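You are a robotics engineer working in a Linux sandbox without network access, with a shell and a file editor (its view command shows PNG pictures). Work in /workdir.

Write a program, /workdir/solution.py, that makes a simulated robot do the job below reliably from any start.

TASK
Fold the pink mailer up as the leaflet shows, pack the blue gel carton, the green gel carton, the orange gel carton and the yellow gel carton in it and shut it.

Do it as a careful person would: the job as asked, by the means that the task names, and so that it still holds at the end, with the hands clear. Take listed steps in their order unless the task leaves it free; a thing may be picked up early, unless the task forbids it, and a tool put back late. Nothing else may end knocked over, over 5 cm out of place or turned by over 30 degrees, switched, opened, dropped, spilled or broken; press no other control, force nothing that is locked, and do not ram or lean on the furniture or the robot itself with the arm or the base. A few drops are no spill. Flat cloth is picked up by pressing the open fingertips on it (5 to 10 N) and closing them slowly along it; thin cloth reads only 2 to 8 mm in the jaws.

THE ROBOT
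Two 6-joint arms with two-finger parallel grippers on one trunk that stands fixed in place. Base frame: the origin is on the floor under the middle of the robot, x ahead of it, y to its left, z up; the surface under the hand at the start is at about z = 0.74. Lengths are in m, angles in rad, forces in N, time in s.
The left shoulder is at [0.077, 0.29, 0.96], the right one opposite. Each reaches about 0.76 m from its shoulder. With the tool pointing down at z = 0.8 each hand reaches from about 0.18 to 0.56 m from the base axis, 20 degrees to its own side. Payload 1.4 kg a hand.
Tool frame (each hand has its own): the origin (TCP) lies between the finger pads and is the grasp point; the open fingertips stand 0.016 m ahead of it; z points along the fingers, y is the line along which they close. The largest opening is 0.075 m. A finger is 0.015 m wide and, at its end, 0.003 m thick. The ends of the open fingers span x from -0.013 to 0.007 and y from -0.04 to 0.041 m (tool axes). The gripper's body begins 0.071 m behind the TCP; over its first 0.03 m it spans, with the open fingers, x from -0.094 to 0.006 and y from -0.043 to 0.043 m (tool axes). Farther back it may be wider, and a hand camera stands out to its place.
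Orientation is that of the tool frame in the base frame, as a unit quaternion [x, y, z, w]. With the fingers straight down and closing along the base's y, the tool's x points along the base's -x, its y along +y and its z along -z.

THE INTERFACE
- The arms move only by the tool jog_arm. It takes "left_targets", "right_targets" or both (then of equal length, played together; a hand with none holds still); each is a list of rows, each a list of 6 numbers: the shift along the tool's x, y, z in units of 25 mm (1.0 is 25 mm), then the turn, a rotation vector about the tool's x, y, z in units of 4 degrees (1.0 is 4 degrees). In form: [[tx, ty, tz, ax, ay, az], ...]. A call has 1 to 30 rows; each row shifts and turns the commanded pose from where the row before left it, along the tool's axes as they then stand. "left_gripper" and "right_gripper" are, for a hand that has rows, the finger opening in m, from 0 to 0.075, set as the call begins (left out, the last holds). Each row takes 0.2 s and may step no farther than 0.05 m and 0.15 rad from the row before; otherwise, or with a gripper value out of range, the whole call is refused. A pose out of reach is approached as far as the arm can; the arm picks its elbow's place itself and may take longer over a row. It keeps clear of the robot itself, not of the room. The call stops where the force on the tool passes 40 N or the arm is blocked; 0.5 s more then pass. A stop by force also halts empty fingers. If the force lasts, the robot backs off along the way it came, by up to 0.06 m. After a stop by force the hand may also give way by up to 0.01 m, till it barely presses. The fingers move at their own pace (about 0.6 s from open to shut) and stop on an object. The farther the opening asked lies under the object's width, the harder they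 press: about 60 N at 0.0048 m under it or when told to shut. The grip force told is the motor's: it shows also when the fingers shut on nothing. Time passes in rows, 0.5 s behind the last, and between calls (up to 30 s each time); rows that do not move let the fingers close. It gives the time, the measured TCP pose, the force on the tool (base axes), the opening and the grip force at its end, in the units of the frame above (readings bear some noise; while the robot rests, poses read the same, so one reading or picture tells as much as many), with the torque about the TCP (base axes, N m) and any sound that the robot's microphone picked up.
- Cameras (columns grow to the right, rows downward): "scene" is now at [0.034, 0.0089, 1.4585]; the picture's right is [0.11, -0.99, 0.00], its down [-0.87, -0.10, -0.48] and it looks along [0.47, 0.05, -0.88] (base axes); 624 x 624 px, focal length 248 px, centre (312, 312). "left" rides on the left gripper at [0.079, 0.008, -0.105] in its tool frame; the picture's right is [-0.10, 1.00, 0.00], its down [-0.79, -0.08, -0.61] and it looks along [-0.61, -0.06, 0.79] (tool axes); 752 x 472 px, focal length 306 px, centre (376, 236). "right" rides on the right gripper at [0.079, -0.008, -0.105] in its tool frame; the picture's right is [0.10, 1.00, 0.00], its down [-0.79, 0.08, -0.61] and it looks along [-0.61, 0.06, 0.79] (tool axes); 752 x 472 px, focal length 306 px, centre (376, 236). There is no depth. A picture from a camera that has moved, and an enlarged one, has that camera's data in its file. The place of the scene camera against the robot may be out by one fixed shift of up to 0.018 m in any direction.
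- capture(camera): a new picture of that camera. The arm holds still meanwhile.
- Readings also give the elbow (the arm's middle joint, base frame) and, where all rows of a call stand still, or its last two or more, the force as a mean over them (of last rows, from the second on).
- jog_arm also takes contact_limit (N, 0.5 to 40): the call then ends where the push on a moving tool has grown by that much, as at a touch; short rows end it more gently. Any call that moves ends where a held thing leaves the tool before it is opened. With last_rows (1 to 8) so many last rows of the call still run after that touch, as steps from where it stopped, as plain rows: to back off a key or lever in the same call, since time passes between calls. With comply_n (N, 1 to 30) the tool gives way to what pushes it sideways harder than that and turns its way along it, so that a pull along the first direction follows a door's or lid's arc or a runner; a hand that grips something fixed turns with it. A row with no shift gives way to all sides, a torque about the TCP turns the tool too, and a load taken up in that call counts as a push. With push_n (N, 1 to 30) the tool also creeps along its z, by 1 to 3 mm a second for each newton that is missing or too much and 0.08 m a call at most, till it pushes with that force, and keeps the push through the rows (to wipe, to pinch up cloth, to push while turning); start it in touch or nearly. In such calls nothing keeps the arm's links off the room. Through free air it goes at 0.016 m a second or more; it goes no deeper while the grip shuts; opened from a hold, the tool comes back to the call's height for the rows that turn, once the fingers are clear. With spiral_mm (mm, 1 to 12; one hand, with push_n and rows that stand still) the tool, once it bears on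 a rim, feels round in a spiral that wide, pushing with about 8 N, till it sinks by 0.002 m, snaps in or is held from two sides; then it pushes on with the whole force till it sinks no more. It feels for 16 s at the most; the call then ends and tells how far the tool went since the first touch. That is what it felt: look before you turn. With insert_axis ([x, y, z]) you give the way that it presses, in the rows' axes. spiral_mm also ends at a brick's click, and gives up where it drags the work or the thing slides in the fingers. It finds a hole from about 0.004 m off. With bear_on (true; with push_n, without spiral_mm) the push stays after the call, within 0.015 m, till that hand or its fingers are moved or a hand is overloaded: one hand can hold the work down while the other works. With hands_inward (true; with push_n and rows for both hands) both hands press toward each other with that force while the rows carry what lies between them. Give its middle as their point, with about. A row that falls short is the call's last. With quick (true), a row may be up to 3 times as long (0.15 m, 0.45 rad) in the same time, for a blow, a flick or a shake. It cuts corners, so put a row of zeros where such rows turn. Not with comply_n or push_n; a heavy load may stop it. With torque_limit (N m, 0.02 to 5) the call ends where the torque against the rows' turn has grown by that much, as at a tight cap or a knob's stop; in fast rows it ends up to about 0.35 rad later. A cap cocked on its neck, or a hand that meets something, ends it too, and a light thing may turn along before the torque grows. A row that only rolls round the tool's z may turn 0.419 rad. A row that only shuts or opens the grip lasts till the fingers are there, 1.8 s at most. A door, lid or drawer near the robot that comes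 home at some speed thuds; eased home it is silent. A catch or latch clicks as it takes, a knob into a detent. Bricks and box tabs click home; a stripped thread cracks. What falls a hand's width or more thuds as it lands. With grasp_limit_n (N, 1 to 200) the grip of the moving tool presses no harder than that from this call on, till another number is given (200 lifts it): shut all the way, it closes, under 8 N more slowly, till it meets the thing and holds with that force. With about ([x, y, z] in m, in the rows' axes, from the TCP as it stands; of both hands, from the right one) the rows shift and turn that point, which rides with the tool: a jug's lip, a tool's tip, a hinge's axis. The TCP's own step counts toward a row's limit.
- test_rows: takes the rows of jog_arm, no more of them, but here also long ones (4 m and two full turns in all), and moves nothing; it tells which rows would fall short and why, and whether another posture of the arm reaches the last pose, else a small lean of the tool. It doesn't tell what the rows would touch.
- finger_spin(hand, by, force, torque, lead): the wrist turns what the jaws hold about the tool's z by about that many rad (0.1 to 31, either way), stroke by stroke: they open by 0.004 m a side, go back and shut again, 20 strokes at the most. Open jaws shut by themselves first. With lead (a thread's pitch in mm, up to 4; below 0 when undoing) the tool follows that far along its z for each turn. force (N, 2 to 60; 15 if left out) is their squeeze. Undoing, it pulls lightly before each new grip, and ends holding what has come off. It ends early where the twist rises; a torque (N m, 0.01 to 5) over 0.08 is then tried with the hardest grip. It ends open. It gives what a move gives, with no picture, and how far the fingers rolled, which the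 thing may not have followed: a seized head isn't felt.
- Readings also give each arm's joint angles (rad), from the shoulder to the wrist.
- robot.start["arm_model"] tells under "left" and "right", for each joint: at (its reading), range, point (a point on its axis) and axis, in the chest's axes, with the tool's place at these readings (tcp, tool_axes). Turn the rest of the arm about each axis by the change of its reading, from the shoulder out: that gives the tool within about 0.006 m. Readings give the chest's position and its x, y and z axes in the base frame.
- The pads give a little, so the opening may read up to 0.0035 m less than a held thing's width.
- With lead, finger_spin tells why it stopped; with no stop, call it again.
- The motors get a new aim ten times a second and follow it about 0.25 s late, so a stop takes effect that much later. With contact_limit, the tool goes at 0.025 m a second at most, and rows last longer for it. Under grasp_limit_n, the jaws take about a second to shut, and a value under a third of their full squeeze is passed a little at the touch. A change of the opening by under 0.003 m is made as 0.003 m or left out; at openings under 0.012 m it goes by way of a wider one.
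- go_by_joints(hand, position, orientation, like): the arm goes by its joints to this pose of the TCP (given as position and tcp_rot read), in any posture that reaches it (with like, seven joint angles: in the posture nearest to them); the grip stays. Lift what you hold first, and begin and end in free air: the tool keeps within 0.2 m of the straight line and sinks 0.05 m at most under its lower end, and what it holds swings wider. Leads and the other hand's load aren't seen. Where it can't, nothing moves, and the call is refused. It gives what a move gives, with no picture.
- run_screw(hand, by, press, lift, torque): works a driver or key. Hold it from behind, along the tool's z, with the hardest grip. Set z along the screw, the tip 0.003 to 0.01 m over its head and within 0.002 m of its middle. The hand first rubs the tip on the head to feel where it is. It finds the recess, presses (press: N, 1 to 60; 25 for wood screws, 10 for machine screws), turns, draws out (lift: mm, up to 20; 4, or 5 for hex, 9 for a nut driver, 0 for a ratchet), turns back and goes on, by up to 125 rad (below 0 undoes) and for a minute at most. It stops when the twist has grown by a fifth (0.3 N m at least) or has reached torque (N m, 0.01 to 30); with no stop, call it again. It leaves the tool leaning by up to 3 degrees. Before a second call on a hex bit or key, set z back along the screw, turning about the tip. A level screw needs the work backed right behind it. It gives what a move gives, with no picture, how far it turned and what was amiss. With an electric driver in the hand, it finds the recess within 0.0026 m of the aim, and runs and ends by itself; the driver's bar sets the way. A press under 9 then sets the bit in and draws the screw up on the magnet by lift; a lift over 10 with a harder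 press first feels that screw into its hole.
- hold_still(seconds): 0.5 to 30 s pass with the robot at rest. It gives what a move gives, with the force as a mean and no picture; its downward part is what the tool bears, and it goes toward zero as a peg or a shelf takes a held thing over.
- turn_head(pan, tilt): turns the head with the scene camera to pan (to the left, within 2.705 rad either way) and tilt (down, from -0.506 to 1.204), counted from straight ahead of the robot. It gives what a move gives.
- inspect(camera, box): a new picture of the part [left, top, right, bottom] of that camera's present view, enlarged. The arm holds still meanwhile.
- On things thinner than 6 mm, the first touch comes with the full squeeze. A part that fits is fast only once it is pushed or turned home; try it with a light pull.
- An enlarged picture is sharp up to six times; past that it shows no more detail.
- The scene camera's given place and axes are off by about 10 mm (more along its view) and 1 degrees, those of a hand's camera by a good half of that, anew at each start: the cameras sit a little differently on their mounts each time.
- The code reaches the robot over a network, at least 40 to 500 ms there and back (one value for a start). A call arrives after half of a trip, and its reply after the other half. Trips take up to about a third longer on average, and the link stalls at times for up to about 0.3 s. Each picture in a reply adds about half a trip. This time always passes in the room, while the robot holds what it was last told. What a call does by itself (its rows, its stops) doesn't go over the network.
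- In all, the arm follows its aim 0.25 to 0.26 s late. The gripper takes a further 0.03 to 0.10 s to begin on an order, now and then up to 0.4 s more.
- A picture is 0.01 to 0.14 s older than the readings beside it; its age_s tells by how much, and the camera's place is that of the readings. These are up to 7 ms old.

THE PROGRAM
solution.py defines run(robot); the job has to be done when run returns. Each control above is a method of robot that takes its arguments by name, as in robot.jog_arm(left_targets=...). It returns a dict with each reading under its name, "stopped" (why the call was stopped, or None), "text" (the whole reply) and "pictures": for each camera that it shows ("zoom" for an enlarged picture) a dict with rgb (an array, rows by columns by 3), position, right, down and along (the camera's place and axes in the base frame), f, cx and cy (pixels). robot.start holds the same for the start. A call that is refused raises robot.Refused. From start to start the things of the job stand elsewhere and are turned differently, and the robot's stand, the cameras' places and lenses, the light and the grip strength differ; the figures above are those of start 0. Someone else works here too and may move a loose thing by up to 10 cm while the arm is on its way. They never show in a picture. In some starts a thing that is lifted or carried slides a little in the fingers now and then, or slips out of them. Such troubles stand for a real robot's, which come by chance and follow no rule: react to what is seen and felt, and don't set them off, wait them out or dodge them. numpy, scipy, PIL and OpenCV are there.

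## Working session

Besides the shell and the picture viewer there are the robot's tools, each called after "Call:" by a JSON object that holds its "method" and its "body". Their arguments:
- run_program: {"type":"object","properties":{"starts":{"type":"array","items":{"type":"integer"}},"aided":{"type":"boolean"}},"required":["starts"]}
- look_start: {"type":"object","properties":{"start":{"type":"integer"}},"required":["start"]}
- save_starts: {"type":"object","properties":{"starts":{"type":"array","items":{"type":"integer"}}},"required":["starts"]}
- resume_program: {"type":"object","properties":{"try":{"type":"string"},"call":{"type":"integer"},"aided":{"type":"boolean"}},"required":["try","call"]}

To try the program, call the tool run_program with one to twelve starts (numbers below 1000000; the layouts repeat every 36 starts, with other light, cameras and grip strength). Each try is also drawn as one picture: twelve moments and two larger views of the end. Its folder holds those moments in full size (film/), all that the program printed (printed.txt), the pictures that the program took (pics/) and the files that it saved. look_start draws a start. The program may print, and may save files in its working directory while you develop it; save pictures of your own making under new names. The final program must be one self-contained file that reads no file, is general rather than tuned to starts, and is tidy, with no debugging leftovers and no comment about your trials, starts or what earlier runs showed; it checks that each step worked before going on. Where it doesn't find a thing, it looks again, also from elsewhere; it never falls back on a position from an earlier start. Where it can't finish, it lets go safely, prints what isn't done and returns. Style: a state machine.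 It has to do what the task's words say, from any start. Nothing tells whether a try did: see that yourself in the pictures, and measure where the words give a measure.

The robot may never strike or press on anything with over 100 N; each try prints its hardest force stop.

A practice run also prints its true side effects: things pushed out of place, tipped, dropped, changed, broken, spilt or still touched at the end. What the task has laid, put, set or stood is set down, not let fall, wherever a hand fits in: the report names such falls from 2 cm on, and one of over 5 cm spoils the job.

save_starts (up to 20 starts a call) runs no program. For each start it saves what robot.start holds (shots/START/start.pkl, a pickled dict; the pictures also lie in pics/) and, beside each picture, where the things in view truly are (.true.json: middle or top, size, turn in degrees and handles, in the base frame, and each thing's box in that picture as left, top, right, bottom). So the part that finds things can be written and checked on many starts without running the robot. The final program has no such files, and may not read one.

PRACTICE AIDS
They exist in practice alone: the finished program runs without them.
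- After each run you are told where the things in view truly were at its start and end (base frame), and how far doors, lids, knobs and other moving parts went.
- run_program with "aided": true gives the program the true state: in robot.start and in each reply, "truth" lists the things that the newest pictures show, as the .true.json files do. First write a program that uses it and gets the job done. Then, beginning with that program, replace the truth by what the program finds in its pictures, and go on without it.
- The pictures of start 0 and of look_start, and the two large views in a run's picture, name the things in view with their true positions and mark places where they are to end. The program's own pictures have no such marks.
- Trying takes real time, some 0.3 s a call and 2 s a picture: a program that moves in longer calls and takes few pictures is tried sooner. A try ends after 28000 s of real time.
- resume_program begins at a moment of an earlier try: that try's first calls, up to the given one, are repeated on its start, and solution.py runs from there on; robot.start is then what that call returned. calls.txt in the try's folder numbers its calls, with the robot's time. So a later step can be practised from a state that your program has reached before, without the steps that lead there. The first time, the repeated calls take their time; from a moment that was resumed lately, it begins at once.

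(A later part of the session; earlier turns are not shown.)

Call:
{"method": "resume_program", "body": {"try": "061_start23", "call": 608, "aided": true}}

```text
start 23: the program ran to its end; ended at 1166 s after 30 calls; force stops 0; side effects: none; picture: runs/072_start23/film.png
truly, at the start (base frame, m): pink mailer middle [0.314, 0.207, 0.741], turned -37.0 degrees; blue gel carton middle [0.581, 0.038, 0.766], turned -164.0 degrees; pink mailer inside top [0.317, 0.21, 0.743], turned -37.0 degrees; green gel carton middle [0.596, -0.031, 0.766], turned -169.0 degrees; orange gel carton middle [0.611, -0.099, 0.766], turned -166.0 degrees; yellow gel carton middle [0.627, -0.167, 0.766], turned -170.0 degrees; pink mailer back wall middle [0.373, 0.285, 0.741], turned to -0.0 degrees (shut 90.0, open 0.0); pink mailer front wall middle [0.256, 0.128, 0.741], turned to 0.0 degrees (shut 90.0, open 0.0); pink mailer left outer wall middle [0.203, 0.291, 0.741], turned to 0.0 degrees (shut 90.0, open 0.0); pink mailer right outer wall middle [0.426, 0.122, 0.741], turned to 0.0 degrees (shut 90.0, open 0.0); pink mailer left back ear middle [0.265, 0.365, 0.741], turned to 0.0 degrees (shut 90.0, open 0.0); pink mailer right back ear middle [0.48, 0.203, 0.741], turned to 0.0 degrees (shut 90.0, open 0.0); pink mailer left wall top middle [0.175, 0.312, 0.741], turned to 0.0 degrees (shut 90.0, open 0.0); pink mailer lid middle [0.431, 0.362, 0.741], turned to 0.0 degrees (shut 90.0, open 0.0); pink mailer right wall top middle [0.454, 0.101, 0.741], turned to 0.0 degrees (shut 90.0, open 0.0); pink mailer right front ear middle [0.364, 0.048, 0.741], turned to -0.0 degrees (shut 90.0, open 0.0)
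truly, at the end (base frame, m): pink mailer middle [0.37, 0.071, 0.742], turned -89.0 degrees; blue gel carton middle [0.581, 0.038, 0.766], turned -164.0 degrees; pink mailer inside top [0.374, 0.072, 0.743], turned -89.0 degrees; green gel carton middle [0.596, -0.031, 0.766], turned -169.0 degrees; orange gel carton middle [0.611, -0.099, 0.766], turned -166.0 degrees; yellow gel carton middle [0.627, -0.167, 0.766], turned -170.0 degrees; teal face towel middle [0.181, 0.703, 0.762], its own corners [[0.196, 0.82, 0.745], [0.204, 0.686, 0.743], [0.249, 0.725, 0.753], [0.032, 0.713, 0.743]], 24% lying open; pink mailer left inner wall middle [0.366, 0.277, 0.756], turned to 26.8 degrees (shut 90.0, open 0.0); pink mailer left wall top middle [0.366, 0.246, 0.742], turned to 0.4 degrees (shut 90.0, open 0.0); pink mailer left front ear middle [0.324, 0.175, 0.777], turned to 90.0 degrees (shut 90.0, open 0.0)
truly, parts that move: pink mailer back wall turns from 90 (shut) to 0 (open) degrees: -0 at the start, -0.2 to 138.3 on the way, 69.1 at the end; pink mailer front wall turns from 90 (shut) to 0 (open) degrees: 0 at the start, 0 to 139.4 on the way, 77.7 at the end; pink mailer left outer wall turns from 90 (shut) to 0 (open) degrees: 0 at the start, -0.1 to 1.6 on the way, 0 at the end; pink mailer right outer wall turns from 90 (shut) to 0 (open) degrees: 0 at the start, -0.1 to 90.3 on the way, 42.8 at the end; pink mailer left back ear turns from 90 (shut) to 0 (open) degrees: 0 at the start, -18.6 to 152.4 on the way, 90.8 at the end; pink mailer right back ear turns from 90 (shut) to 0 (open) degrees: 0 at the start, -1.2 to 153.7 on the way, 91 at the end; pink mailer left wall top turns from 90 (shut) to 0 (open) degrees: 0 at the start, -1 to 7.7 on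 the way, 0.4 at the end; pink mailer lid turns from 90 (shut) to 0 (open) degrees: 0 at the start, -0.4 to 0.4 on the way, -0.3 at the end
Trouble in look_round: the blue carton is not in sight
Trouble in look_round: the blue carton is not in sight
Trouble in look_round: the blue carton is not in sight
Trouble in look_round: the blue carton is not in sight
Trouble in look_round: the blue carton is not in sight
Trouble in look_round: finding the cartons did not work
Not done: stopped in look_round; the mailer is not shut; cartons not packed: blue, green, orange, yellow.
t 1162 calls 638 cpu 1
```

```bash
cd /workdir && ls runs/072_start23/pics | head -8; cat src/54_find_things.py src/56_eyes.py
```

```text
666_scene.json
666_scene.png
667_zoom.json
667_zoom.png
668_scene.json
668_scene.png
669_scene.json
669_scene.png
# ---------------------------------------------------------------- finding the cartons and mapping the table

COLOURS = ['blue', 'green', 'orange', 'yellow']
CUBE = np.array([(x, y, z) for x in (-1, 1) for y in (-1, 1) for z in (-1, 1)], float)
COMPASS = np.c_[np.cos(np.arange(40) * np.pi / 20), np.sin(np.arange(40) * np.pi / 20)]
TRAY = np.array([290.0, 130.0, 8.0])


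def box_corners(block):
    return block.middle + (CUBE * block.half) @ block.axes.T


def wood_colour(views, mailer):
    """The red and the blue of the table round the flat mailer, as one camera shows them."""
    ring, samples = mailer.point('base', (EDGE_POINT + 20 * EDGE_NORMAL)[EDGE_IS_CUT]), []
    for view in views:
        pixels = view.pixels(ring)
        pixels = pixels[(view.at(view.open, pixels) > 0.99) & (view.at(view.light, pixels) < 5.45)]
        samples.append([view.at(view.red, pixels), view.at(view.blue, pixels)])
    return np.median(np.hstack(samples + [[[0.2] * 9, [-0.33] * 9]]), axis=1)


def colour_mask(view, wood, colour):
    red, blue = view.red - wood[0], view.blue - wood[1]
    return (view.open > 0) & {'blue': (red < -0.5) & (blue > 0.4),
                              'green': (red < -0.55) & (blue < -0.1),
                              'orange': (red > 0.12) & (blue < -0.1) & (red - blue > 0.34),
                              'yellow': (red > -0.42) & (red < -0.03) & (blue < -0.32)}[colour]


def colour_patch(view, wood, colour):
    """The pixels of a colour that lie together as those of one carton do, or None."""
    mask = colour_mask(view, wood, colour)
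    pixels = np.argwhere(mask)[:, ::-1].astype(float)
    places = view.on_level(view.place + view.rays(pixels), TABLE + 30)
    scale = np.linalg.norm(places - view.place, axis=1) / view.focal
    solid = grown(mask, -1)[mask] * (scale < 1500 / view.focal) * scale ** 2
    if solid.sum() < 40:
        return None
    tries = places[solid > 0][::1 + np.count_nonzero(solid) // 60]
    middle = max(tries, key=lambda place: solid @ (np.linalg.norm(places - place, axis=1) < 50))
    parts = cv2.connectedComponents(grown(mask, 1).astype('u1'))[1][mask]
    near = np.linalg.norm(places - middle, axis=1) < 95
    return pixels[near & (np.bincount(parts, near * scale ** 2)[parts] > 15)]


def find_carton(view, wood, colour, level, mailer):
    """A carton that lies on some level, fitted to the hull of its colour, and how far (mm) the fit is off; or None."""
    pixels = colour_patch(view, wood, colour)
    if pixels is None or len(pixels) < 8:
        return None
    extents, height = (pixels @ COMPASS.T).max(0) + 0.3, level + CARTON[2] / 2
    middle = view.on_level(view.place + view.rays((pixels.min(0) + pixels.max(0)) / 2), height)
    scale = np.linalg.norm(middle - view.place) / view.focal

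    def misses(x):
        corners = np.array([x[0], x[1], height]) + (CUBE * CARTON / 2) @ about(2, x[2] / 40).T
        reach = view.pixels(corners) @ COMPASS.T
        short = (reach.max(0) - extents) * scale
        clear = view.at(view.open, view.pixels(corners)) * (card_depth(mailer, view.place, corners - view.place) > 0.995)
        return np.where(short > 0, short * (0.1 + 0.6 * clear[reach.argmax(0)]), short)

    best = min((least_squares(misses, [*middle[:2], 40 * heading], loss='cauchy', f_scale=1.5, xtol=1e-4)
                for heading in np.arange(4) * np.pi / 4), key=lambda fit: fit.cost)
    return Block((*best.x[:2], height), CARTON, best.x[2] / 40), np.percentile(abs(best.fun), 75)


def tray_under(cartons):
    """The board on which the row of cartons lies at first."""
    middles = np.array([carton.middle[:2] for carton in cartons])
    along = np.linalg.svd(middles - middles.mean(0))[2][0]
    return Block((*middles.mean(0), TABLE + TRAY[2] / 2), TRAY, np.arctan2(along[1], along[0]))


class Table:
    """How far the table goes and what stands on it. Whatever hides it is taken to be as high as the view allows."""

    TOPS, LAYER = [15.0, 40.0, 70.0, 110.0, 160.0, 220.0, 300.0], 6.0

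    def __init__(self):
        self.tray, self.cartons = None, {}
        self.inside = np.full(Ground.SHAPE, 1e3)
        self.field = np.full((70,) + Ground.SHAPE, 1e3, 'f2')

    @property
    def blocks(self):
        return [block for block in (self.tray, *self.cartons.values()) if block]

    def holding(self, cartons):
        """The same table with other cartons on it."""
        table = copy.copy(self)
        table.cartons = cartons
        return table

    def survey(self, view, wood, mailer):
        red, blue, light, clear = view.from_above(view.red, view.blue, view.light, view.open)
        card = grown(Ground.fill(view.on_level(corners_of(mailer))), 3)
        known = card | grown(Ground.fill([view.on_level(box_corners(block)) for block in self.blocks]), 3)
        alike = (abs(red - wood[0]) < 0.15) & (abs(blue - wood[1]) < 0.12)
        glaring = (light > 5.35) & (blue < wood[1] + 0.3)
        even = np.hypot(*np.gradient(cv2.GaussianBlur(light, (0, 0), 0.7))) < 0.036
        bare = grown(grown((alike | glaring) & even & (clear > 0.99) | card, -2), 2)
        parts = cv2.connectedComponents(bare.astype('u1'), connectivity=4)[1]
        bare = grown(parts == np.bincount(parts[card]).argmax(), 2)
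        top = Ground.fill([Ground.POINTS[bare & ~grown(card, 2)]]) > 0
        self.inside = self.spread(~top) - self.spread(top)
        walls = self.wall_room(top, bare & grown(np.pad(clear[1:-1, 1:-1] > 0.99, 1), -4))
        bare |= grown(grown(alike, -3), 4)
        heights = self.heights(view, ~grown(grown(bare | known | (clear < 0.99), 3), -3), self.inside > 14)
        levels = np.arange(len(self.field))[:, None, None] * self.LAYER
        self.field[:] = walls
        for low, high in zip([0.0] + self.TOPS, self.TOPS):
            self.field = np.minimum(self.field, np.hypot(self.spread(heights > low), np.maximum(levels - high, 0)).astype('f2'))
        self.dbg = bare, top, heights  #DBG

    @staticmethod
    def wall_room(top, bare):
        """The distance of each cell from those edges of the table that face away from the robot; walls may stand there."""
        rim = top & ~grown(top, -2)
        outline, edges, options = Ground.POINTS[rim], Ground.POINTS[rim & bare], []
        for angle in np.arange(0, 90, 0.5) * DEG:
            normals = about(2, angle + np.arange(4) * np.pi / 2)[:, :, 0]
            offsets = (outline @ normals.T).max(0)
            options.append((np.exp(-((edges @ normals.T - offsets + 4) / 7) ** 2).sum(), normals, offsets))
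        room = np.full(Ground.SHAPE, 1e3)
        for normal, offset in zip(*max(options, key=lambda option: option[0])[1:]):
            if min(offset - arm_base(side) @ normal for side in SIDES) > 300:
                room = np.minimum(room, offset - Ground.POINTS @ normal)
        return room

    @staticmethod
    def spread(mask):
        """The distance of each cell from a mask."""
        return np.minimum(Ground.CELL * cv2.distanceTransform((~mask).astype('u1'), cv2.DIST_L2, 5), 1e3)

    @staticmethod
    def heights(view, taken, top):
        """For each taken cell that lies on or behind the table, the height of the ray that ends where the free ones begin.

        No thing is taken to be over 150 high at its very rim.
        """
        foot, drop = view.place * (1, 1, 0), view.place[2] - TABLE
        heights, behind, going = np.zeros(Ground.SHAPE), top.copy(), taken.copy()
        for share in np.linspace(0.99, 0.55, 45):
            behind |= Ground.at(top, foot + (Ground.POINTS - foot) * share)
            heights[going] = drop * (1 - share)
            going &= Ground.at(taken, foot + (Ground.POINTS - foot) / share)
        return np.minimum(heights, 150 + 1.5 * Table.spread(~taken)) * behind

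    def room(self, balls):
        layer = np.clip((balls[..., 2] - TABLE) / self.LAYER, 0, len(self.field) - 1).astype(int)
        room = self.field[(layer, *Ground.index(balls))] - balls[..., 3]
        for block in self.blocks:
            room = np.minimum(room, block.room(balls))
        return room

    def support(self, points):
        """How far some points lie inside the table's edge."""
        return Ground.at(self.inside, points)
# ---------------------------------------------------------------- the cameras and their calibration

CALIBRATION_SPREAD = np.r_[[2 * DEG] * 6, [6.0] * 3, [0.6 * DEG] * 3]
ARM_NOISE = np.repeat([0.7, 0.2 * DEG], 3)
FAR_REACHES, NEAR_REACHES = (30, 20, 12, 8, 5, 3, 3), (12, 8, 5, 3, 3)


class Eyes:
    """Takes pictures, and knows where the cameras truly are and how they show the wood."""

    def __init__(self, body):
        self.body, self.robot, self.camera, self.last, self.wood = body, body.robot, None, None, {}
        for arm in body.arms:
            tcp, axes = tool_pose(arm.reading, arm.side)
            place, camera_axes = camera_of(self.robot.start['pictures'][arm.name])
            arm.mount = (place - tcp) @ axes, axes.T @ camera_axes

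    def hidden(self, carrier=None):
        balls = [arm.balls() + (0, 0, 0, 10) for arm in self.body.arms if arm is not carrier]
        if carrier:
            balls.append(placed(hand_balls(carrier.gap, FINE_FINGER) + (0, 0, 0, 5), *carrier.pose))
        return np.vstack(balls)

    def aim_head(self):
        self.body.take(self.robot.turn_head(pan=0.0, tilt=1.0))
        self.body.wait(1)

    def wide(self):
        picture = self.robot.capture(camera='scene')['pictures']['scene']
        self.camera = self.camera or camera_of(picture)
        self.last = View(picture, self.camera, self.hidden())
        return self.last

    def close(self, points, margin):
        """An enlarged picture of some points and what lies within a margin round them."""
        wide = self.last.seen_from(*self.camera)
        pixels = wide.pixels(np.reshape(points, (-1, 1, 3)) + margin * np.vstack([np.eye(2, 3), -np.eye(2, 3)])).reshape(-1, 2)
        full = min(wide.open.shape)
        size = int(np.clip(np.ptp(pixels, axis=0).max(), full / 6, full))
        left, top = np.clip((pixels.min(0) + pixels.max(0) - size) / 2, 0, full - size).astype(int).tolist()
        picture = self.robot.inspect(camera='scene', box=[left, top, left + size, top + size])['pictures']['zoom']
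        return View(picture, self.camera, self.hidden())

    def hand(self, arm):
        self.body.wait(0.5)
        return View(self.robot.capture(camera=arm.name)['pictures'][arm.name], arm.camera(arm.q), self.hidden(arm))


def survey_postures(scene, arm, count):
    """Postures over the middle of the table, as unlike each other as can be, in which the hand's camera sees the mailer."""
    random, outline = np.random.default_rng(count), scene.mailer.point('base', EDGE_POINT[EDGE_IS_CUT][::2])
    q = arm.posture(random.uniform((250, -200, TABLE + 95), (560, 380, TABLE + 190), (6000, 3)), random.choice(GRID, 6000))
    q = q[joint_room(q) > 0.15]
    places, axes = arm.camera(q)
    local = (outline - places[:, None]) @ axes
    seen = (abs(local[..., :2]) < local[..., 2:] * (1.1, 0.7)).all(-1) & ((local[..., 1] < 0) | (abs(local[..., 0]) > 0.6 * local[..., 2]))
    worth = seen * (places[:, 2:] - TABLE) / np.maximum(np.linalg.norm(local, axis=-1), 280) ** 3
    q = q[np.argsort(-worth.sum(1))[:len(q) // 5]]
    q = q[scene.room(q, arm.side, 0.0, 45.0) >= 45][:150]
    if len(q) < count:
        raise Trouble('no room to look at the mailer from nearby')
    chosen, scale = [q[0]], np.array([2, 2, 1.5, 1, 1, 0.7])
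    while len(chosen) < count:
        chosen.append(q[np.linalg.norm((q[:, None] - chosen) * scale, axis=-1).min(1).argmax()])
    route = [arm.aim]
    while chosen:
        route.append(chosen.pop(int(np.linalg.norm((chosen - route[-1]) * JOINT_REACH, axis=1).argmin())))
    return route[1:]


class Calibration:
    """Finds the joints' offsets and the mounts of the hand's cameras from pictures of the flat mailer in several places."""

    def __init__(self, arms):
        self.arms, self.mounts = arms, [arm.mount for arm in arms]
        self.guesses, self.mailers, self.shots, self.fits = [], [], [], {}
        self.spread, self.x = np.tile(CALIBRATION_SPREAD, 2), np.zeros(24)

    def adopt(self, x):
        self.x, x = x, x * self.spread
        for arm, (place, axes), own in zip(self.arms, self.mounts, x[:24].reshape(2, 12)):
            arm.offsets, arm.mount = own[:6], (place + own[6:9], turn(own[9:]) @ axes)
        self.mailers = [shifted(guess, own) for guess, own in zip(self.guesses, x[24:].reshape(-1, 3))]

    def measure(self, index, spread, reaches):
        """Find from where, in the mailer's frame, a picture was taken."""
        arm, reading, view, place = self.shots[index]
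        mailer = self.mailers[place]
        _, view, covariance, (good, bad) = fit_camera(mailer, view.seen_from(*arm.camera(arm.true(reading))), spread, reaches)
        self.fits.pop(index, None)
        if good > 50 and good > 3 * bad:
            weight = np.linalg.cholesky(np.linalg.inv(covariance + np.diag(ARM_NOISE ** 2))).T
            self.fits[index] = (pivot_of(view.place, view.axes) - mailer.place) @ mailer.axes, mailer.axes.T @ view.axes, weight

    def misses(self, x):
        self.adopt(x)
        misses = [x]
        for index, (pivot, axes, weight) in self.fits.items():
            arm, reading, _, place = self.shots[index]
            camera, mailer = arm.camera(arm.true(reading)), self.mailers[place]
            misses.append(weight @ np.r_[pivot_of(*camera) - mailer.point('base', pivot), turn_vector(camera[1] @ (mailer.axes @ axes).T)])
        return np.concatenate(misses)

    def add(self, mailer, shots):
        """Take in the shots (arm, reading, view) of the mailer in one more place; gives that place."""
        self.shots += [(*shot, len(self.guesses)) for shot in shots]
        self.guesses.append(mailer)
        self.spread = np.r_[self.spread, 15.0, 15.0, 1.2 * DEG]
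        self.adopt(np.r_[self.x, 0, 0, 0])
        for spread, reaches in (((30, 0.08), (40,) + FAR_REACHES), ((12, 0.04), (16,) + NEAR_REACHES), ((12, 0.04), (5, 3, 3))):
            for index in range(len(self.shots)):
                self.measure(index, spread, reaches)
            self.adopt(least_squares(self.misses, self.x, loss='soft_l1', f_scale=2.0, xtol=1e-3).x)
        return self.mailers[-1]

    def good_shots(self):
        """How many pictures have been of use to the arm that has the fewest."""
        return min(sum(self.shots[index][0] is arm for index in self.fits) for arm in self.arms)
```

```bash
cd /workdir && sed -n 60,175p src/58_planner.py; sed -n '/^CARTON = /,$p' src/37_moves.py
```

```text
        tries[13] = np.inf
        self.back = self.STEPS[tries.argmin(0)] - 1

    def goals(self):
        """The cells that can be reached, those near the usual place of work first."""
        cells = np.argwhere((self.room > 8) & (self.length < 3000))
        remoteness = (pose_distance(POSES, HOME) + 0.2 * self.length + 4 * np.maximum(20 - self.room, 0))[tuple(cells.T)]
        order = np.argsort(remoteness)
        return list(zip(map(tuple, cells[order]), remoteness[order]))

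    def poses_to(self, cell):
        corners = [POSES[cell]]
        while self.length[cell] < self.direct[cell]:
            cell = tuple(cell + self.back[cell])
            corners.append(POSES[cell])
        poses = [self.start]
        while corners:
            for index, corner in enumerate(corners):
                line = np.linspace(poses[-1], corner, 2 + int(pose_distance(poses[-1], corner) / 12))[1:]
                if index == len(corners) - 1 or mailer_room(self.mailer, self.table, line).min() >= self.least:
                    break
            poses, corners = poses + list(line), corners[:index]
        return [Mailer.lying(*pose, self.mailer.angles) for pose in poses]

    def slide(self, mailers):
        """A plan to slide the mailer through some poses, or None."""
        options = [(Track([above, at] + [held] * len(mailers) + [at, above]), None) for above, at, held in self.grips]
        plans = best_plans(options, mailers[:1] * 2 + mailers + mailers[-1:] * 2, self.table)
        return plans[0] if plan_cost(plans) < POOR_PLAN else None

    def drag(self, cell):
        """A plan to slide the mailer toward a cell as far as one arm can in one go, and where it then lies."""
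        mailers = self.poses_to(cell)
        for count in np.unique(np.ceil(np.linspace(0, len(mailers), 7)[1:]).astype(int).clip(2))[::-1]:
            plan = self.slide(mailers[:count])
            if plan:
                return plan, mailers[count - 1]
        raise Trouble('no way to slide the mailer')

    def find_place(self, cost_at, most=80):
        """The cell in which the mailer lies best by some measure of cost, and that cost."""
        best, tried = (np.inf, None, np.inf), {}
        for coarse in (True, False):
            for cell, remoteness in self.goals():
                if remoteness / 500 + 0.1 > best[0] or len(tried) > most + 25 * (not coarse):
                    break
                near = [cost for other, cost in tried.items() if pose_distance(POSES[other], POSES[cell]) < 45]
                if cell not in tried and (not near if coarse else min(near, default=np.inf) < best[2] + 0.2):
                    mailer = Mailer.lying(*POSES[cell], self.mailer.angles)
                    tried[cell] = cost_at(mailer)
                    if tried[cell] + remoteness / 500 < best[0] and self.slide([mailer]):
                        best = tried[cell] + remoteness / 500, cell, tried[cell]
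        return best[1:]


def snug(block):
    """A carton as it counts when the fingers work beside it."""
    return Block(block.middle, CARTON - (0, 5, 3), block.heading)


def handy_spots(mailer, table, carton):
    """Ways to lay a carton on the free table near the mailer, the shortest moves first."""
    x, y, heading = combinations(np.arange(300, 561, 40.0), np.arange(-320, 441, 40.0), np.arange(-90, 90, 30) * DEG)
    middles = np.c_[x, y, np.full(len(x), TABLE + CARTON[2] / 2)]
    balls = placed(CARTON_BALLS, middles, about(2, heading))
    good = np.flatnonzero((table.room(balls).min(1) > 25) & (table.support(balls).min(1) > 30)
                          & (np.min([mailer.distance(name, middles) for name in PANELS], axis=0) > 85))
    order = np.argsort(np.linalg.norm(middles[good] - carton.middle, axis=1) + 2 * abs(x[good] - 380) + 60 * abs(heading[good]))
    return [Block(middles[k], CARTON, heading[k]) for k in good[order]]


def single_plan(tracks, mailer, table):
    return best_plans([(track, None) for track in tracks], mailer, table)


def pick_cost(mailer, table, carton):
    return plan_cost(single_plan([Track(carton_stations(mailer, carton, *FETCH_GRIPS)[0])], mailer, table))


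def packing_cost(mailer, table, place):
    """How ill the mailer lies for packing the cartons that are left."""
    bare = table.holding({})
    costs = [plan_cost(single_plan([pack_track(mailer, carton, place)], mailer, bare)) for carton in table.cartons.values()]
    costs = [cost if cost < GOOD_PLAN else min(cost, pick_cost(mailer, bare, carton) + 0.25, 2.0)
             for cost, carton in zip(costs, table.cartons.values())]
    return (np.mean(costs) + max(costs)) / 2 + 2 * (abs(pose_of(mailer) - HOME) > (70, 150, 25 * DEG)).any()


def carton_plan(mailer, table, place):
    """What to do next for a place in the mailer: pack a carton, fetch one nearer or rake one. Gives that, its colour and a plan."""
    cartons = sorted(table.cartons.items(), key=lambda item: min(np.linalg.norm(item[1].middle - arm_base(side)) for side in SIDES))
    beside = {colour: table.holding({other: snug(block) for other, block in cartons if other != colour}) for colour, _ in cartons}
    found = [('pack', colour, single_plan([pack_track(mailer, carton, place)], mailer, beside[colour])) for colour, carton in cartons]

    def least():
        return min(plan_cost(plans) for *_, plans in found)

    for colour, carton in cartons:
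        if least() > GOOD_PLAN and pick_cost(mailer, beside[colour], carton) < least():
            handy = (spot for spot in handy_spots(mailer, beside[colour], carton)[:150]
                     if plan_cost(single_plan([pack_track(mailer, spot, place)], mailer, beside[colour])) < GOOD_PLAN)
            for spot, _ in zip(handy, range(12)):
                tracks = [fetch_track(mailer, carton, spot, end) for end in (0, np.pi)]
                found.append(('fetch', colour, single_plan(tracks, mailer, beside[colour])))
                if least() < GOOD_PLAN:
                    break
    if least() > POOR_PLAN:
        colour, carton = cartons[0]
        way = np.sign((mailer.place - carton.middle) @ carton.axes[:, 1])
        found.append(('rake', colour, single_plan([rake_track(mailer, carton, way, RAKE)], mailer, beside[colour])))
    kind, colour, plans = min(found, key=lambda each: plan_cost(each[2]) + 0.15 * (each[0] != 'pack'))
    if not plans:
        raise Trouble('no carton can be reached')
    return kind, colour, plans[0]
CARTON = np.array([85.0, 36.0, 36.0])
CARTON_PLACES = [(68.0, 12 * DEG), (-68.0, -12 * DEG), (23.0, 0.0), (-23.0, 0.0)]
CARTON_GAP, CARTON_DEPTH, CARTON_GRIP, RAKE = 52.0, 16.0, 8.0, 55.0
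FETCH_GRIPS = [-24.0, -12.0, 0.0, 12.0], np.arange(-24, 25, 8) * DEG
CARTON_BALLS = np.array([(x, 0, 0, 24) for x in (-26, 0, 26)], float)


def carton_stations(mailer, carton, shifts, twists):
    """Ways to take a carton by its sides, with the tool leaning along it and twisted round it.

    Gives the stations that lift it, and the fingertips and the tool in the frame of the carton as it is then held.
    """
    end, sign, lean, shift, twist = combinations([0, np.pi], [1, -1], np.arange(0, 57, 7) * DEG, shifts, twists)
    grip = jaw_axes(np.array([0.0, 1.0, 0.0]), -UP, sign, -lean)
    spot = np.outer(shift, (1, 0, 0)) + np.outer(CARTON[2] / 2 - CARTON_DEPTH - 6 * abs(np.sin(twist)), UP)
    lying = mailer.axes.T @ carton.axes @ about(2, end) @ about(0, twist)
    tips, axes = (carton.middle - mailer.place * (1, 1, 0)) @ mailer.axes + apply(lying, spot), lying @ grip
    cost = 4 * twist ** 2 + ((shift - 12 * np.sin(lean)) / 40) ** 2 + 0.2 * lean ** 2
    shape, gap = at_origin(mailer.angles), CARTON_GAP + 20 * np.sin(max(twists))
    return [Station(shape, tips - 25 * axes[:, :, 2] + UP * 30, axes, gap, touch=False, cost=cost), Station(shape, tips, axes, gap),
            Station(shape, tips + UP * 48, axes, CARTON[1], touch=False)], spot, grip, lying


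def pack_track(mailer, carton, place):
    """The fingers take a carton and set it down in the mailer with its length from front to back."""
    stations, spot, grip, _ = carton_stations(mailer, carton, [-12.0, 0.0, 12.0, 24.0], np.array([-10, -5, 0, 5, 10]) * DEG)
    shape, (across, tilt) = stations[0].mailer, CARTON_PLACES[place]
    packed = about(1, -tilt) @ about(2, np.pi / 2)
    middle = np.array([across, -3.0, TABLE + BOARD + CARTON[2] / 2 * (np.cos(tilt) + abs(np.sin(tilt)))])
    tips, axes = middle + spot @ packed.T, packed @ grip
    stations += [Station(shape, tips + offset, axes, gap) for offset, gap in (
        ((-np.sin(tilt) * 40, -8, 78), CARTON[1]), ((-np.sin(tilt) * 20, -3, 42), CARTON[1]), ((0, 0, 0), CARTON[1] + 5),
        (UP * 45 - 35 * axes[:, :, 2], CARTON[1] + 5))]
    return Track(stations, spot=spot, grip=grip)


def fetch_track(mailer, carton, goal, end):
    """The fingers take a carton as best they can, and set it down at a handier place on the table."""
    stations, spot, grip, lying = carton_stations(mailer, carton, *FETCH_GRIPS)
    lying = about(2, goal.heading + end - carton.heading) @ lying
    middle = (goal.middle - mailer.place * (1, 1, 0)) @ mailer.axes
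    tips, axes = middle + apply(lying, spot) + UP * 18 * abs(lying[:, 2, 1:2]), lying @ grip
    stations += [Station(stations[0].mailer, tips + offset, axes, gap) for offset, gap in (
        (UP * 45, CARTON[1]), (UP * 20, CARTON[1]), (0, stations[0].gap), (UP * 30 - 25 * axes[:, :, 2], stations[0].gap))]
    return Track(stations, spot=spot, grip=grip, goal=goal)


def rake_track(mailer, carton, way, distance):
    """The slanted fingers reach over a carton and draw it sideways."""
    back = way * carton.axes[:, 1] @ mailer.axes
    along, shape = np.cross(UP, back), at_origin(mailer.angles)
    sign, slope, swing = combinations([1, -1], np.arange(32, 61, 7) * DEG, np.arange(-40, 41, 10) * DEG)
    pointing = -np.outer(np.cos(slope), back) - np.outer(np.sin(slope), UP) + np.outer(np.tan(swing), along)
    axes = tool_axes(pointing, np.outer(sign, along))
    edge = (carton.middle - mailer.place * (1, 1, 0)) @ mailer.axes + (UP - back) * CARTON[2] / 2
    tips = edge + 17 * axes[:, :, 2] - np.outer(6 / np.sin(slope), back)
    offsets = [UP * 45 + 10 * back, UP * 10 - 5 * back, -4 * back, distance * back, (distance - 8) * back + UP * 45]
    return Track([Station(shape, tips + offset, axes, cost=swing ** 2 + (slope - 60 * DEG) ** 2) for offset in offsets])
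```

```bash
cd /workdir && cat src/50_sight.py src/52_find_card.py
```

```text
# ---------------------------------------------------------------- pictures

PLATFORM = np.array([(x, y, z) for x in (-110, 30, 175) for y in range(-440, 441, 20) for z in (TABLE + 60, 900)], float)


def camera_of(picture):
    """The place and axes of a picture's camera as the robot tells them."""
    axes = np.array([picture['right'], picture['down'], picture['along']], float).T
    return 1000 * np.array(picture['position'], float), Rotation.from_matrix(axes).as_matrix()


class View:
    """A picture, its camera's place and axes, and the part of it that the arms hide."""

    def __init__(self, picture, camera, arms=()):
        self.place, self.axes = camera
        self.focal, self.centre = picture['f'], np.array([picture['cx'], picture['cy']]) - 0.5
        self.rgb = np.asarray(picture['rgb'], 'f4')
        red, green, blue = np.moveaxis(np.log(cv2.GaussianBlur(self.rgb, (0, 0), 0.8) + 12), -1, 0)
        self.red, self.blue, self.light = red - green, blue - green, (red + green + blue) / 3
        self.pink = self.red + self.blue
        self.open = np.pad(np.ones(np.subtract(red.shape, 6), 'f4'), 3)
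        for x, y, z, radius in arms:
            self.hide_ball(np.array([x, y, z]), radius)
        self.hide(PLATFORM)

    def hide(self, corners):
        """Rule out the part of the picture that a convex body covers."""
        corners = corners[(corners - self.place) @ self.axes[:, 2] > 8]
        if len(corners) > 2:
            cv2.fillConvexPoly(self.open, cv2.convexHull(self.pixels(corners).astype('i4')), 0)

    def hide_ball(self, middle, radius):
        distance = np.linalg.norm(middle - self.place)
        if distance > 1.2 * radius:
            around = np.linspace(0, 2 * np.pi, 16)
            ring = np.c_[np.cos(around), np.sin(around), 0 * around] @ tool_axes(middle - self.place, (0.1, 1, 0.2)).T
            self.hide(middle + ring * radius / np.sqrt(1 - (radius / distance) ** 2))

    def seen_from(self, place, axes):
        view = copy.copy(self)
        view.place, view.axes = place, axes
        return view

    def pixels(self, points):
        local = (points - self.place) @ self.axes
        return self.centre + self.focal * local[..., :2] / np.maximum(local[..., 2:], 1e-3)

    def rays(self, pixels):
        return np.concatenate([(pixels - self.centre) / self.focal, np.ones(pixels.shape[:-1] + (1,))], -1) @ self.axes.T

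    def on_level(self, points, height=TABLE):
        """The points at some height that lie behind or before some points."""
        rays = points - self.place
        return self.place + rays * (height - self.place[2]) / np.minimum(rays[..., 2:], -1e-6)

    def from_above(self, *layers):
        """Some layers of the picture, laid out on the cells of the ground."""
        pixels = self.pixels(Ground.POINTS)
        return [self.at(layer, pixels) for layer in layers]

    @staticmethod
    def at(layer, pixels):
        return map_coordinates(layer, [pixels[..., 1], pixels[..., 0]], order=1)


class Ground:
    """A grid of cells over the table."""

    CELL, CORNER, SHAPE = 4.0, np.array([0.0, -900.0]), (275, 450)
    POINTS = np.dstack([CORNER + CELL * np.moveaxis(np.indices(SHAPE), 0, -1), np.full(SHAPE, TABLE)])

    @classmethod
    def cells(cls, points):
        return (points[..., :2] - cls.CORNER) / cls.CELL

    @classmethod
    def index(cls, points):
        cells = np.clip(np.round(cls.cells(points)).astype(int), 0, np.subtract(cls.SHAPE, 1))
        return cells[..., 0], cells[..., 1]

    @classmethod
    def at(cls, layer, points):
        return layer[cls.index(points)]

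    @classmethod
    def fill(cls, polygons):
        """The cells under some convex polygons."""
        mask = np.zeros(cls.SHAPE, 'u1')
        for polygon in polygons:
            corners = np.round(8 * cls.cells(polygon)[:, ::-1]).astype('i4')
            cv2.fillConvexPoly(mask, cv2.convexHull(corners), 1, shift=3)
        return mask


def grown(mask, cells):
    """A mask grown by some cells, or shrunk where their number is negative."""
    disc = cv2.getStructuringElement(cv2.MORPH_ELLIPSE, (2 * abs(cells) + 1,) * 2)
    return (cv2.dilate if cells > 0 else cv2.erode)(mask.astype('u1'), disc) > 0
# ---------------------------------------------------------------- finding the mailer in pictures

NAMES = list(PANELS)
CORNERS = np.array([panel.outline[np.arange(11) % len(panel.outline)] for panel in PANELS.values()])


def edge_samples():
    """Points round each panel, off the thumb notch and the tabs: panel, point, outward way, and whether it is cut there."""
    flat, samples = Mailer(np.zeros(3), np.eye(3)), []
    for index, (name, panel) in enumerate(PANELS.items()):
        for a, b, normal in zip(panel.outline, np.roll(panel.outline, -1, 0), panel.normals):
            count = int(np.linalg.norm(b - a) / 5)
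            for point in a + np.outer((np.arange(count) + 0.5) / max(count, 1), b - a):
                u, v = abs(point[:2])
                if not (name == 'front' and u < 14 and v > 100 or u > 238 and 20 < v < 51):
                    samples.append((index, point, normal))
    panels, points, normals = map(np.array, zip(*samples))
    return panels, points, normals, np.min([flat.distance(name, points + normals) for name in PANELS], axis=0) > 0.1 - BOARD / 2


EDGE_PANEL, EDGE_POINT, EDGE_NORMAL, EDGE_IS_CUT = edge_samples()


def frames_of(mailer):
    return [np.array(part) for part in zip(*(mailer.frames[name] for name in NAMES))]


def corners_of(mailer):
    origins, axes = frames_of(mailer)
    return origins[:, None] + CORNERS @ np.swapaxes(axes, 1, 2)


def card_depth(mailer, eye, rays):
    """How many of their lengths some rays go before they meet the card; infinite where they miss it."""
    corners, normals = corners_of(mailer) - eye, frames_of(mailer)[1][:, :, 2]
    offsets = (corners[:, 0] * normals).sum(1)[:, None]
    fences = np.cross(corners[:, :-1], corners[:, 1:]) * np.sign(offsets)[:, :, None]
    inside = (fences.astype('f4') @ rays.T.astype('f4')).min(1) > 0
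    return np.where(inside, abs(offsets / (normals @ rays.T + 1e-12)), np.inf).min(0)


def outline_marks(mailer, view):
    """The samples at which the pink should end in a view: their panels, flat points, pixels and outward ways there."""
    origins, axes = frames_of(mailer)
    axes = axes[EDGE_PANEL]
    middles, out, face = origins[EDGE_PANEL] + apply(axes, EDGE_POINT), apply(axes, EDGE_NORMAL), axes[:, :, 2]
    sight = unit(middles - view.place)
    facing = (sight * face).sum(1)
    lift = -np.sign(facing) * np.where(EDGE_IS_CUT | ((sight * out).sum(1) > 0), 1, -1) * BOARD / 2
    points = middles + lift[:, None] * face
    pixels = view.pixels(points)
    along, outward = (view.pixels(points + way) - pixels for way in (np.cross(face, out), out))
    normals = unit(along[:, ::-1] * (1, -1))
    normals *= np.sign((normals * outward).sum(1))[:, None]
    good = np.flatnonzero((abs(facing) > 0.12) & (view.at(view.open, pixels) > 0.99))
    good = good[card_depth(mailer, view.place, points[good] - view.place) > 1]
    scale = np.linalg.norm(along[good], axis=1, keepdims=True)
    good = good[np.isinf(card_depth(mailer, view.place, view.rays(pixels[good] + (2 + 3 * scale) * normals[good])))]
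    return EDGE_PANEL[good], EDGE_POINT[good] + np.outer(lift[good], UP), pixels[good], normals[good]


def strongest(response, steps, reach):
    """For each row the place and height of its highest peak, with a liking for near ones."""
    peaks = (response[:, 1:-1] >= response[:, :-2]) & (response[:, 1:-1] >= response[:, 2:])
    best = 1 + (peaks * response[:, 1:-1] * np.exp(-0.5 * (steps[1:-1] / reach) ** 2)).argmax(1)
    before, peak, after = (response[np.arange(len(best)), best + k] for k in (-1, 0, 1))
    shift = 0.25 * (after - before) / np.maximum(2 * peak - before - after, 1e-6)
    return steps[best] + shift, peak * peaks[np.arange(len(best)), best - 1]


def measure_outline(mailer, view, reach):
    """Where the pink does end near each mark: panel, flat point, outward way, place along that way, and if found."""
    panels, points, pixels, normals = outline_marks(mailer, view)
    steps = np.arange(-reach - 3, reach + 3.1, 0.5)
    lines = pixels[:, None] + steps[:, None] * normals[:, None]
    pink, clear = view.at(view.pink, lines), view.at(view.open, lines) > 0.99
    shift, height = strongest((pink[:, :-4] - pink[:, 4:]) * clear[:, :-4] * clear[:, 4:], steps[2:-2], reach)
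    return panels, points, normals, (pixels * normals).sum(1) + shift, height > 0.1


def agreement(mailer, view, reach=5):
    """How many of the marks have an edge nearby, and how many don't."""
    found = measure_outline(mailer, view, reach)[-1]
    return found.sum(), (~found).sum()


def fit_edges(model, spread, reaches):
    """Fit the numbers of a model, which gives the mailer and the views, to the card's edges.

    Gives the numbers, their covariance, and how many of the marks lie on an edge and how many don't.
    """
    spread = np.asarray(spread, float)
    x = np.zeros(len(spread))

    def misses(numbers):
        mailer, views = model(numbers * spread)
        origins, axes = frames_of(mailer)
        return np.concatenate([(view.pixels(origins[panels] + apply(axes[panels], points)) * normals).sum(1) - targets
                               for view, (panels, points, normals, targets, _) in zip(views, marks)])

    for reach in reaches:
        mailer, views = model(x * spread)
        marks = [measure_outline(mailer, view, reach) for view in views]
        found, miss, start, scale = np.concatenate([mark[-1] for mark in marks]), misses(x), x, max(reach / 4, 1.0)
        rates = np.array([misses(x + step) - miss for step in 1e-3 * np.eye(len(x))]).T / 1e-3
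        for width in (2, 1.4, 1, 1):
            now = miss + rates @ (x - start)
            weights = found / (1 + (now / (width * scale)) ** 2) ** 2 / scale ** 2
            information = rates.T @ (weights[:, None] * rates) + np.eye(len(x))
            x = x - np.linalg.solve(information, rates.T @ (weights * now) + x)
    good = found & (abs(misses(x)) < 1.5)
    return x * spread, np.linalg.inv(information) * np.outer(spread, spread), (good.sum(), (~good).sum())


def pivot_of(place, axes):
    """The point about which a camera is taken to be turned; for a hand's camera it lies near the fingertips."""
    return place + 130 * axes[..., 2]


def shifted(mailer, x):
    return Mailer.lying(*(mailer.place[:2] + x[:2]), mailer.heading + x[2], mailer.angles)


def fit_camera(mailer, view, spread, reaches, loose=1e-3):
    """The mailer and the view with its camera put where the outline shows it to be, and how well that is known."""
    pivot = pivot_of(view.place, view.axes)

    def model(x):
        rotation = turn(x[3:6])
        return shifted(mailer, x[6:]), [view.seen_from(pivot + x[:3] + rotation @ (view.place - pivot), rotation @ view.axes)]

    x, covariance, counts = fit_edges(model, np.r_[np.repeat(spread, 3), loose * np.array([50, 50, 0.1])], reaches)
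    return model(x)[0], model(x)[1][0], covariance[:6, :6], counts


def search_mailer(view, mailer, turns):
    """The mailer shifted, and turned by one of some angles, so that its shape covers the pink of a wide view best."""
    pink, blue, light, clear = view.from_above(view.pink, view.blue, view.light, view.open)
    wood = (clear > 0.99) & (blue < np.percentile(blue[clear > 0.99], 12))
    least = np.median(pink[wood]) + np.interp(light, [5.25, 5.5], [0.3, 0.13])
    evidence = np.pad(np.clip((pink - least) / 0.08, -1, 1) * clear, 60).astype('f4')
    best = -np.inf, mailer
    for angle in turns:
        tried = Mailer.lying(*mailer.place[:2], mailer.heading + angle, mailer.angles)
        shadow = view.on_level(corners_of(tried))
        away = np.r_[Ground.POINTS[137, 225, :2] - (shadow.min((0, 1)) + shadow.max((0, 1)))[:2] / 2, 0]
        shape = Ground.fill(shadow + away)[57:218, 145:306]
        scores = cv2.matchTemplate(evidence, (2.0 * shape - grown(shape, 8)).astype('f4'), cv2.TM_CCORR)
        cell = np.unravel_index(scores.argmax(), scores.shape)
        if scores[cell] / shape.sum() > best[0]:
            shift = away[:2] + Ground.CELL * (np.array(cell) + 20 - (137, 225))
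            share = 1 - (corners_of(tried)[..., 2].mean() - TABLE) / (view.place[2] - TABLE)
            best = scores[cell] / shape.sum(), Mailer.lying(*(tried.place[:2] + share * shift), tried.heading, tried.angles)
    return best[::-1]
```

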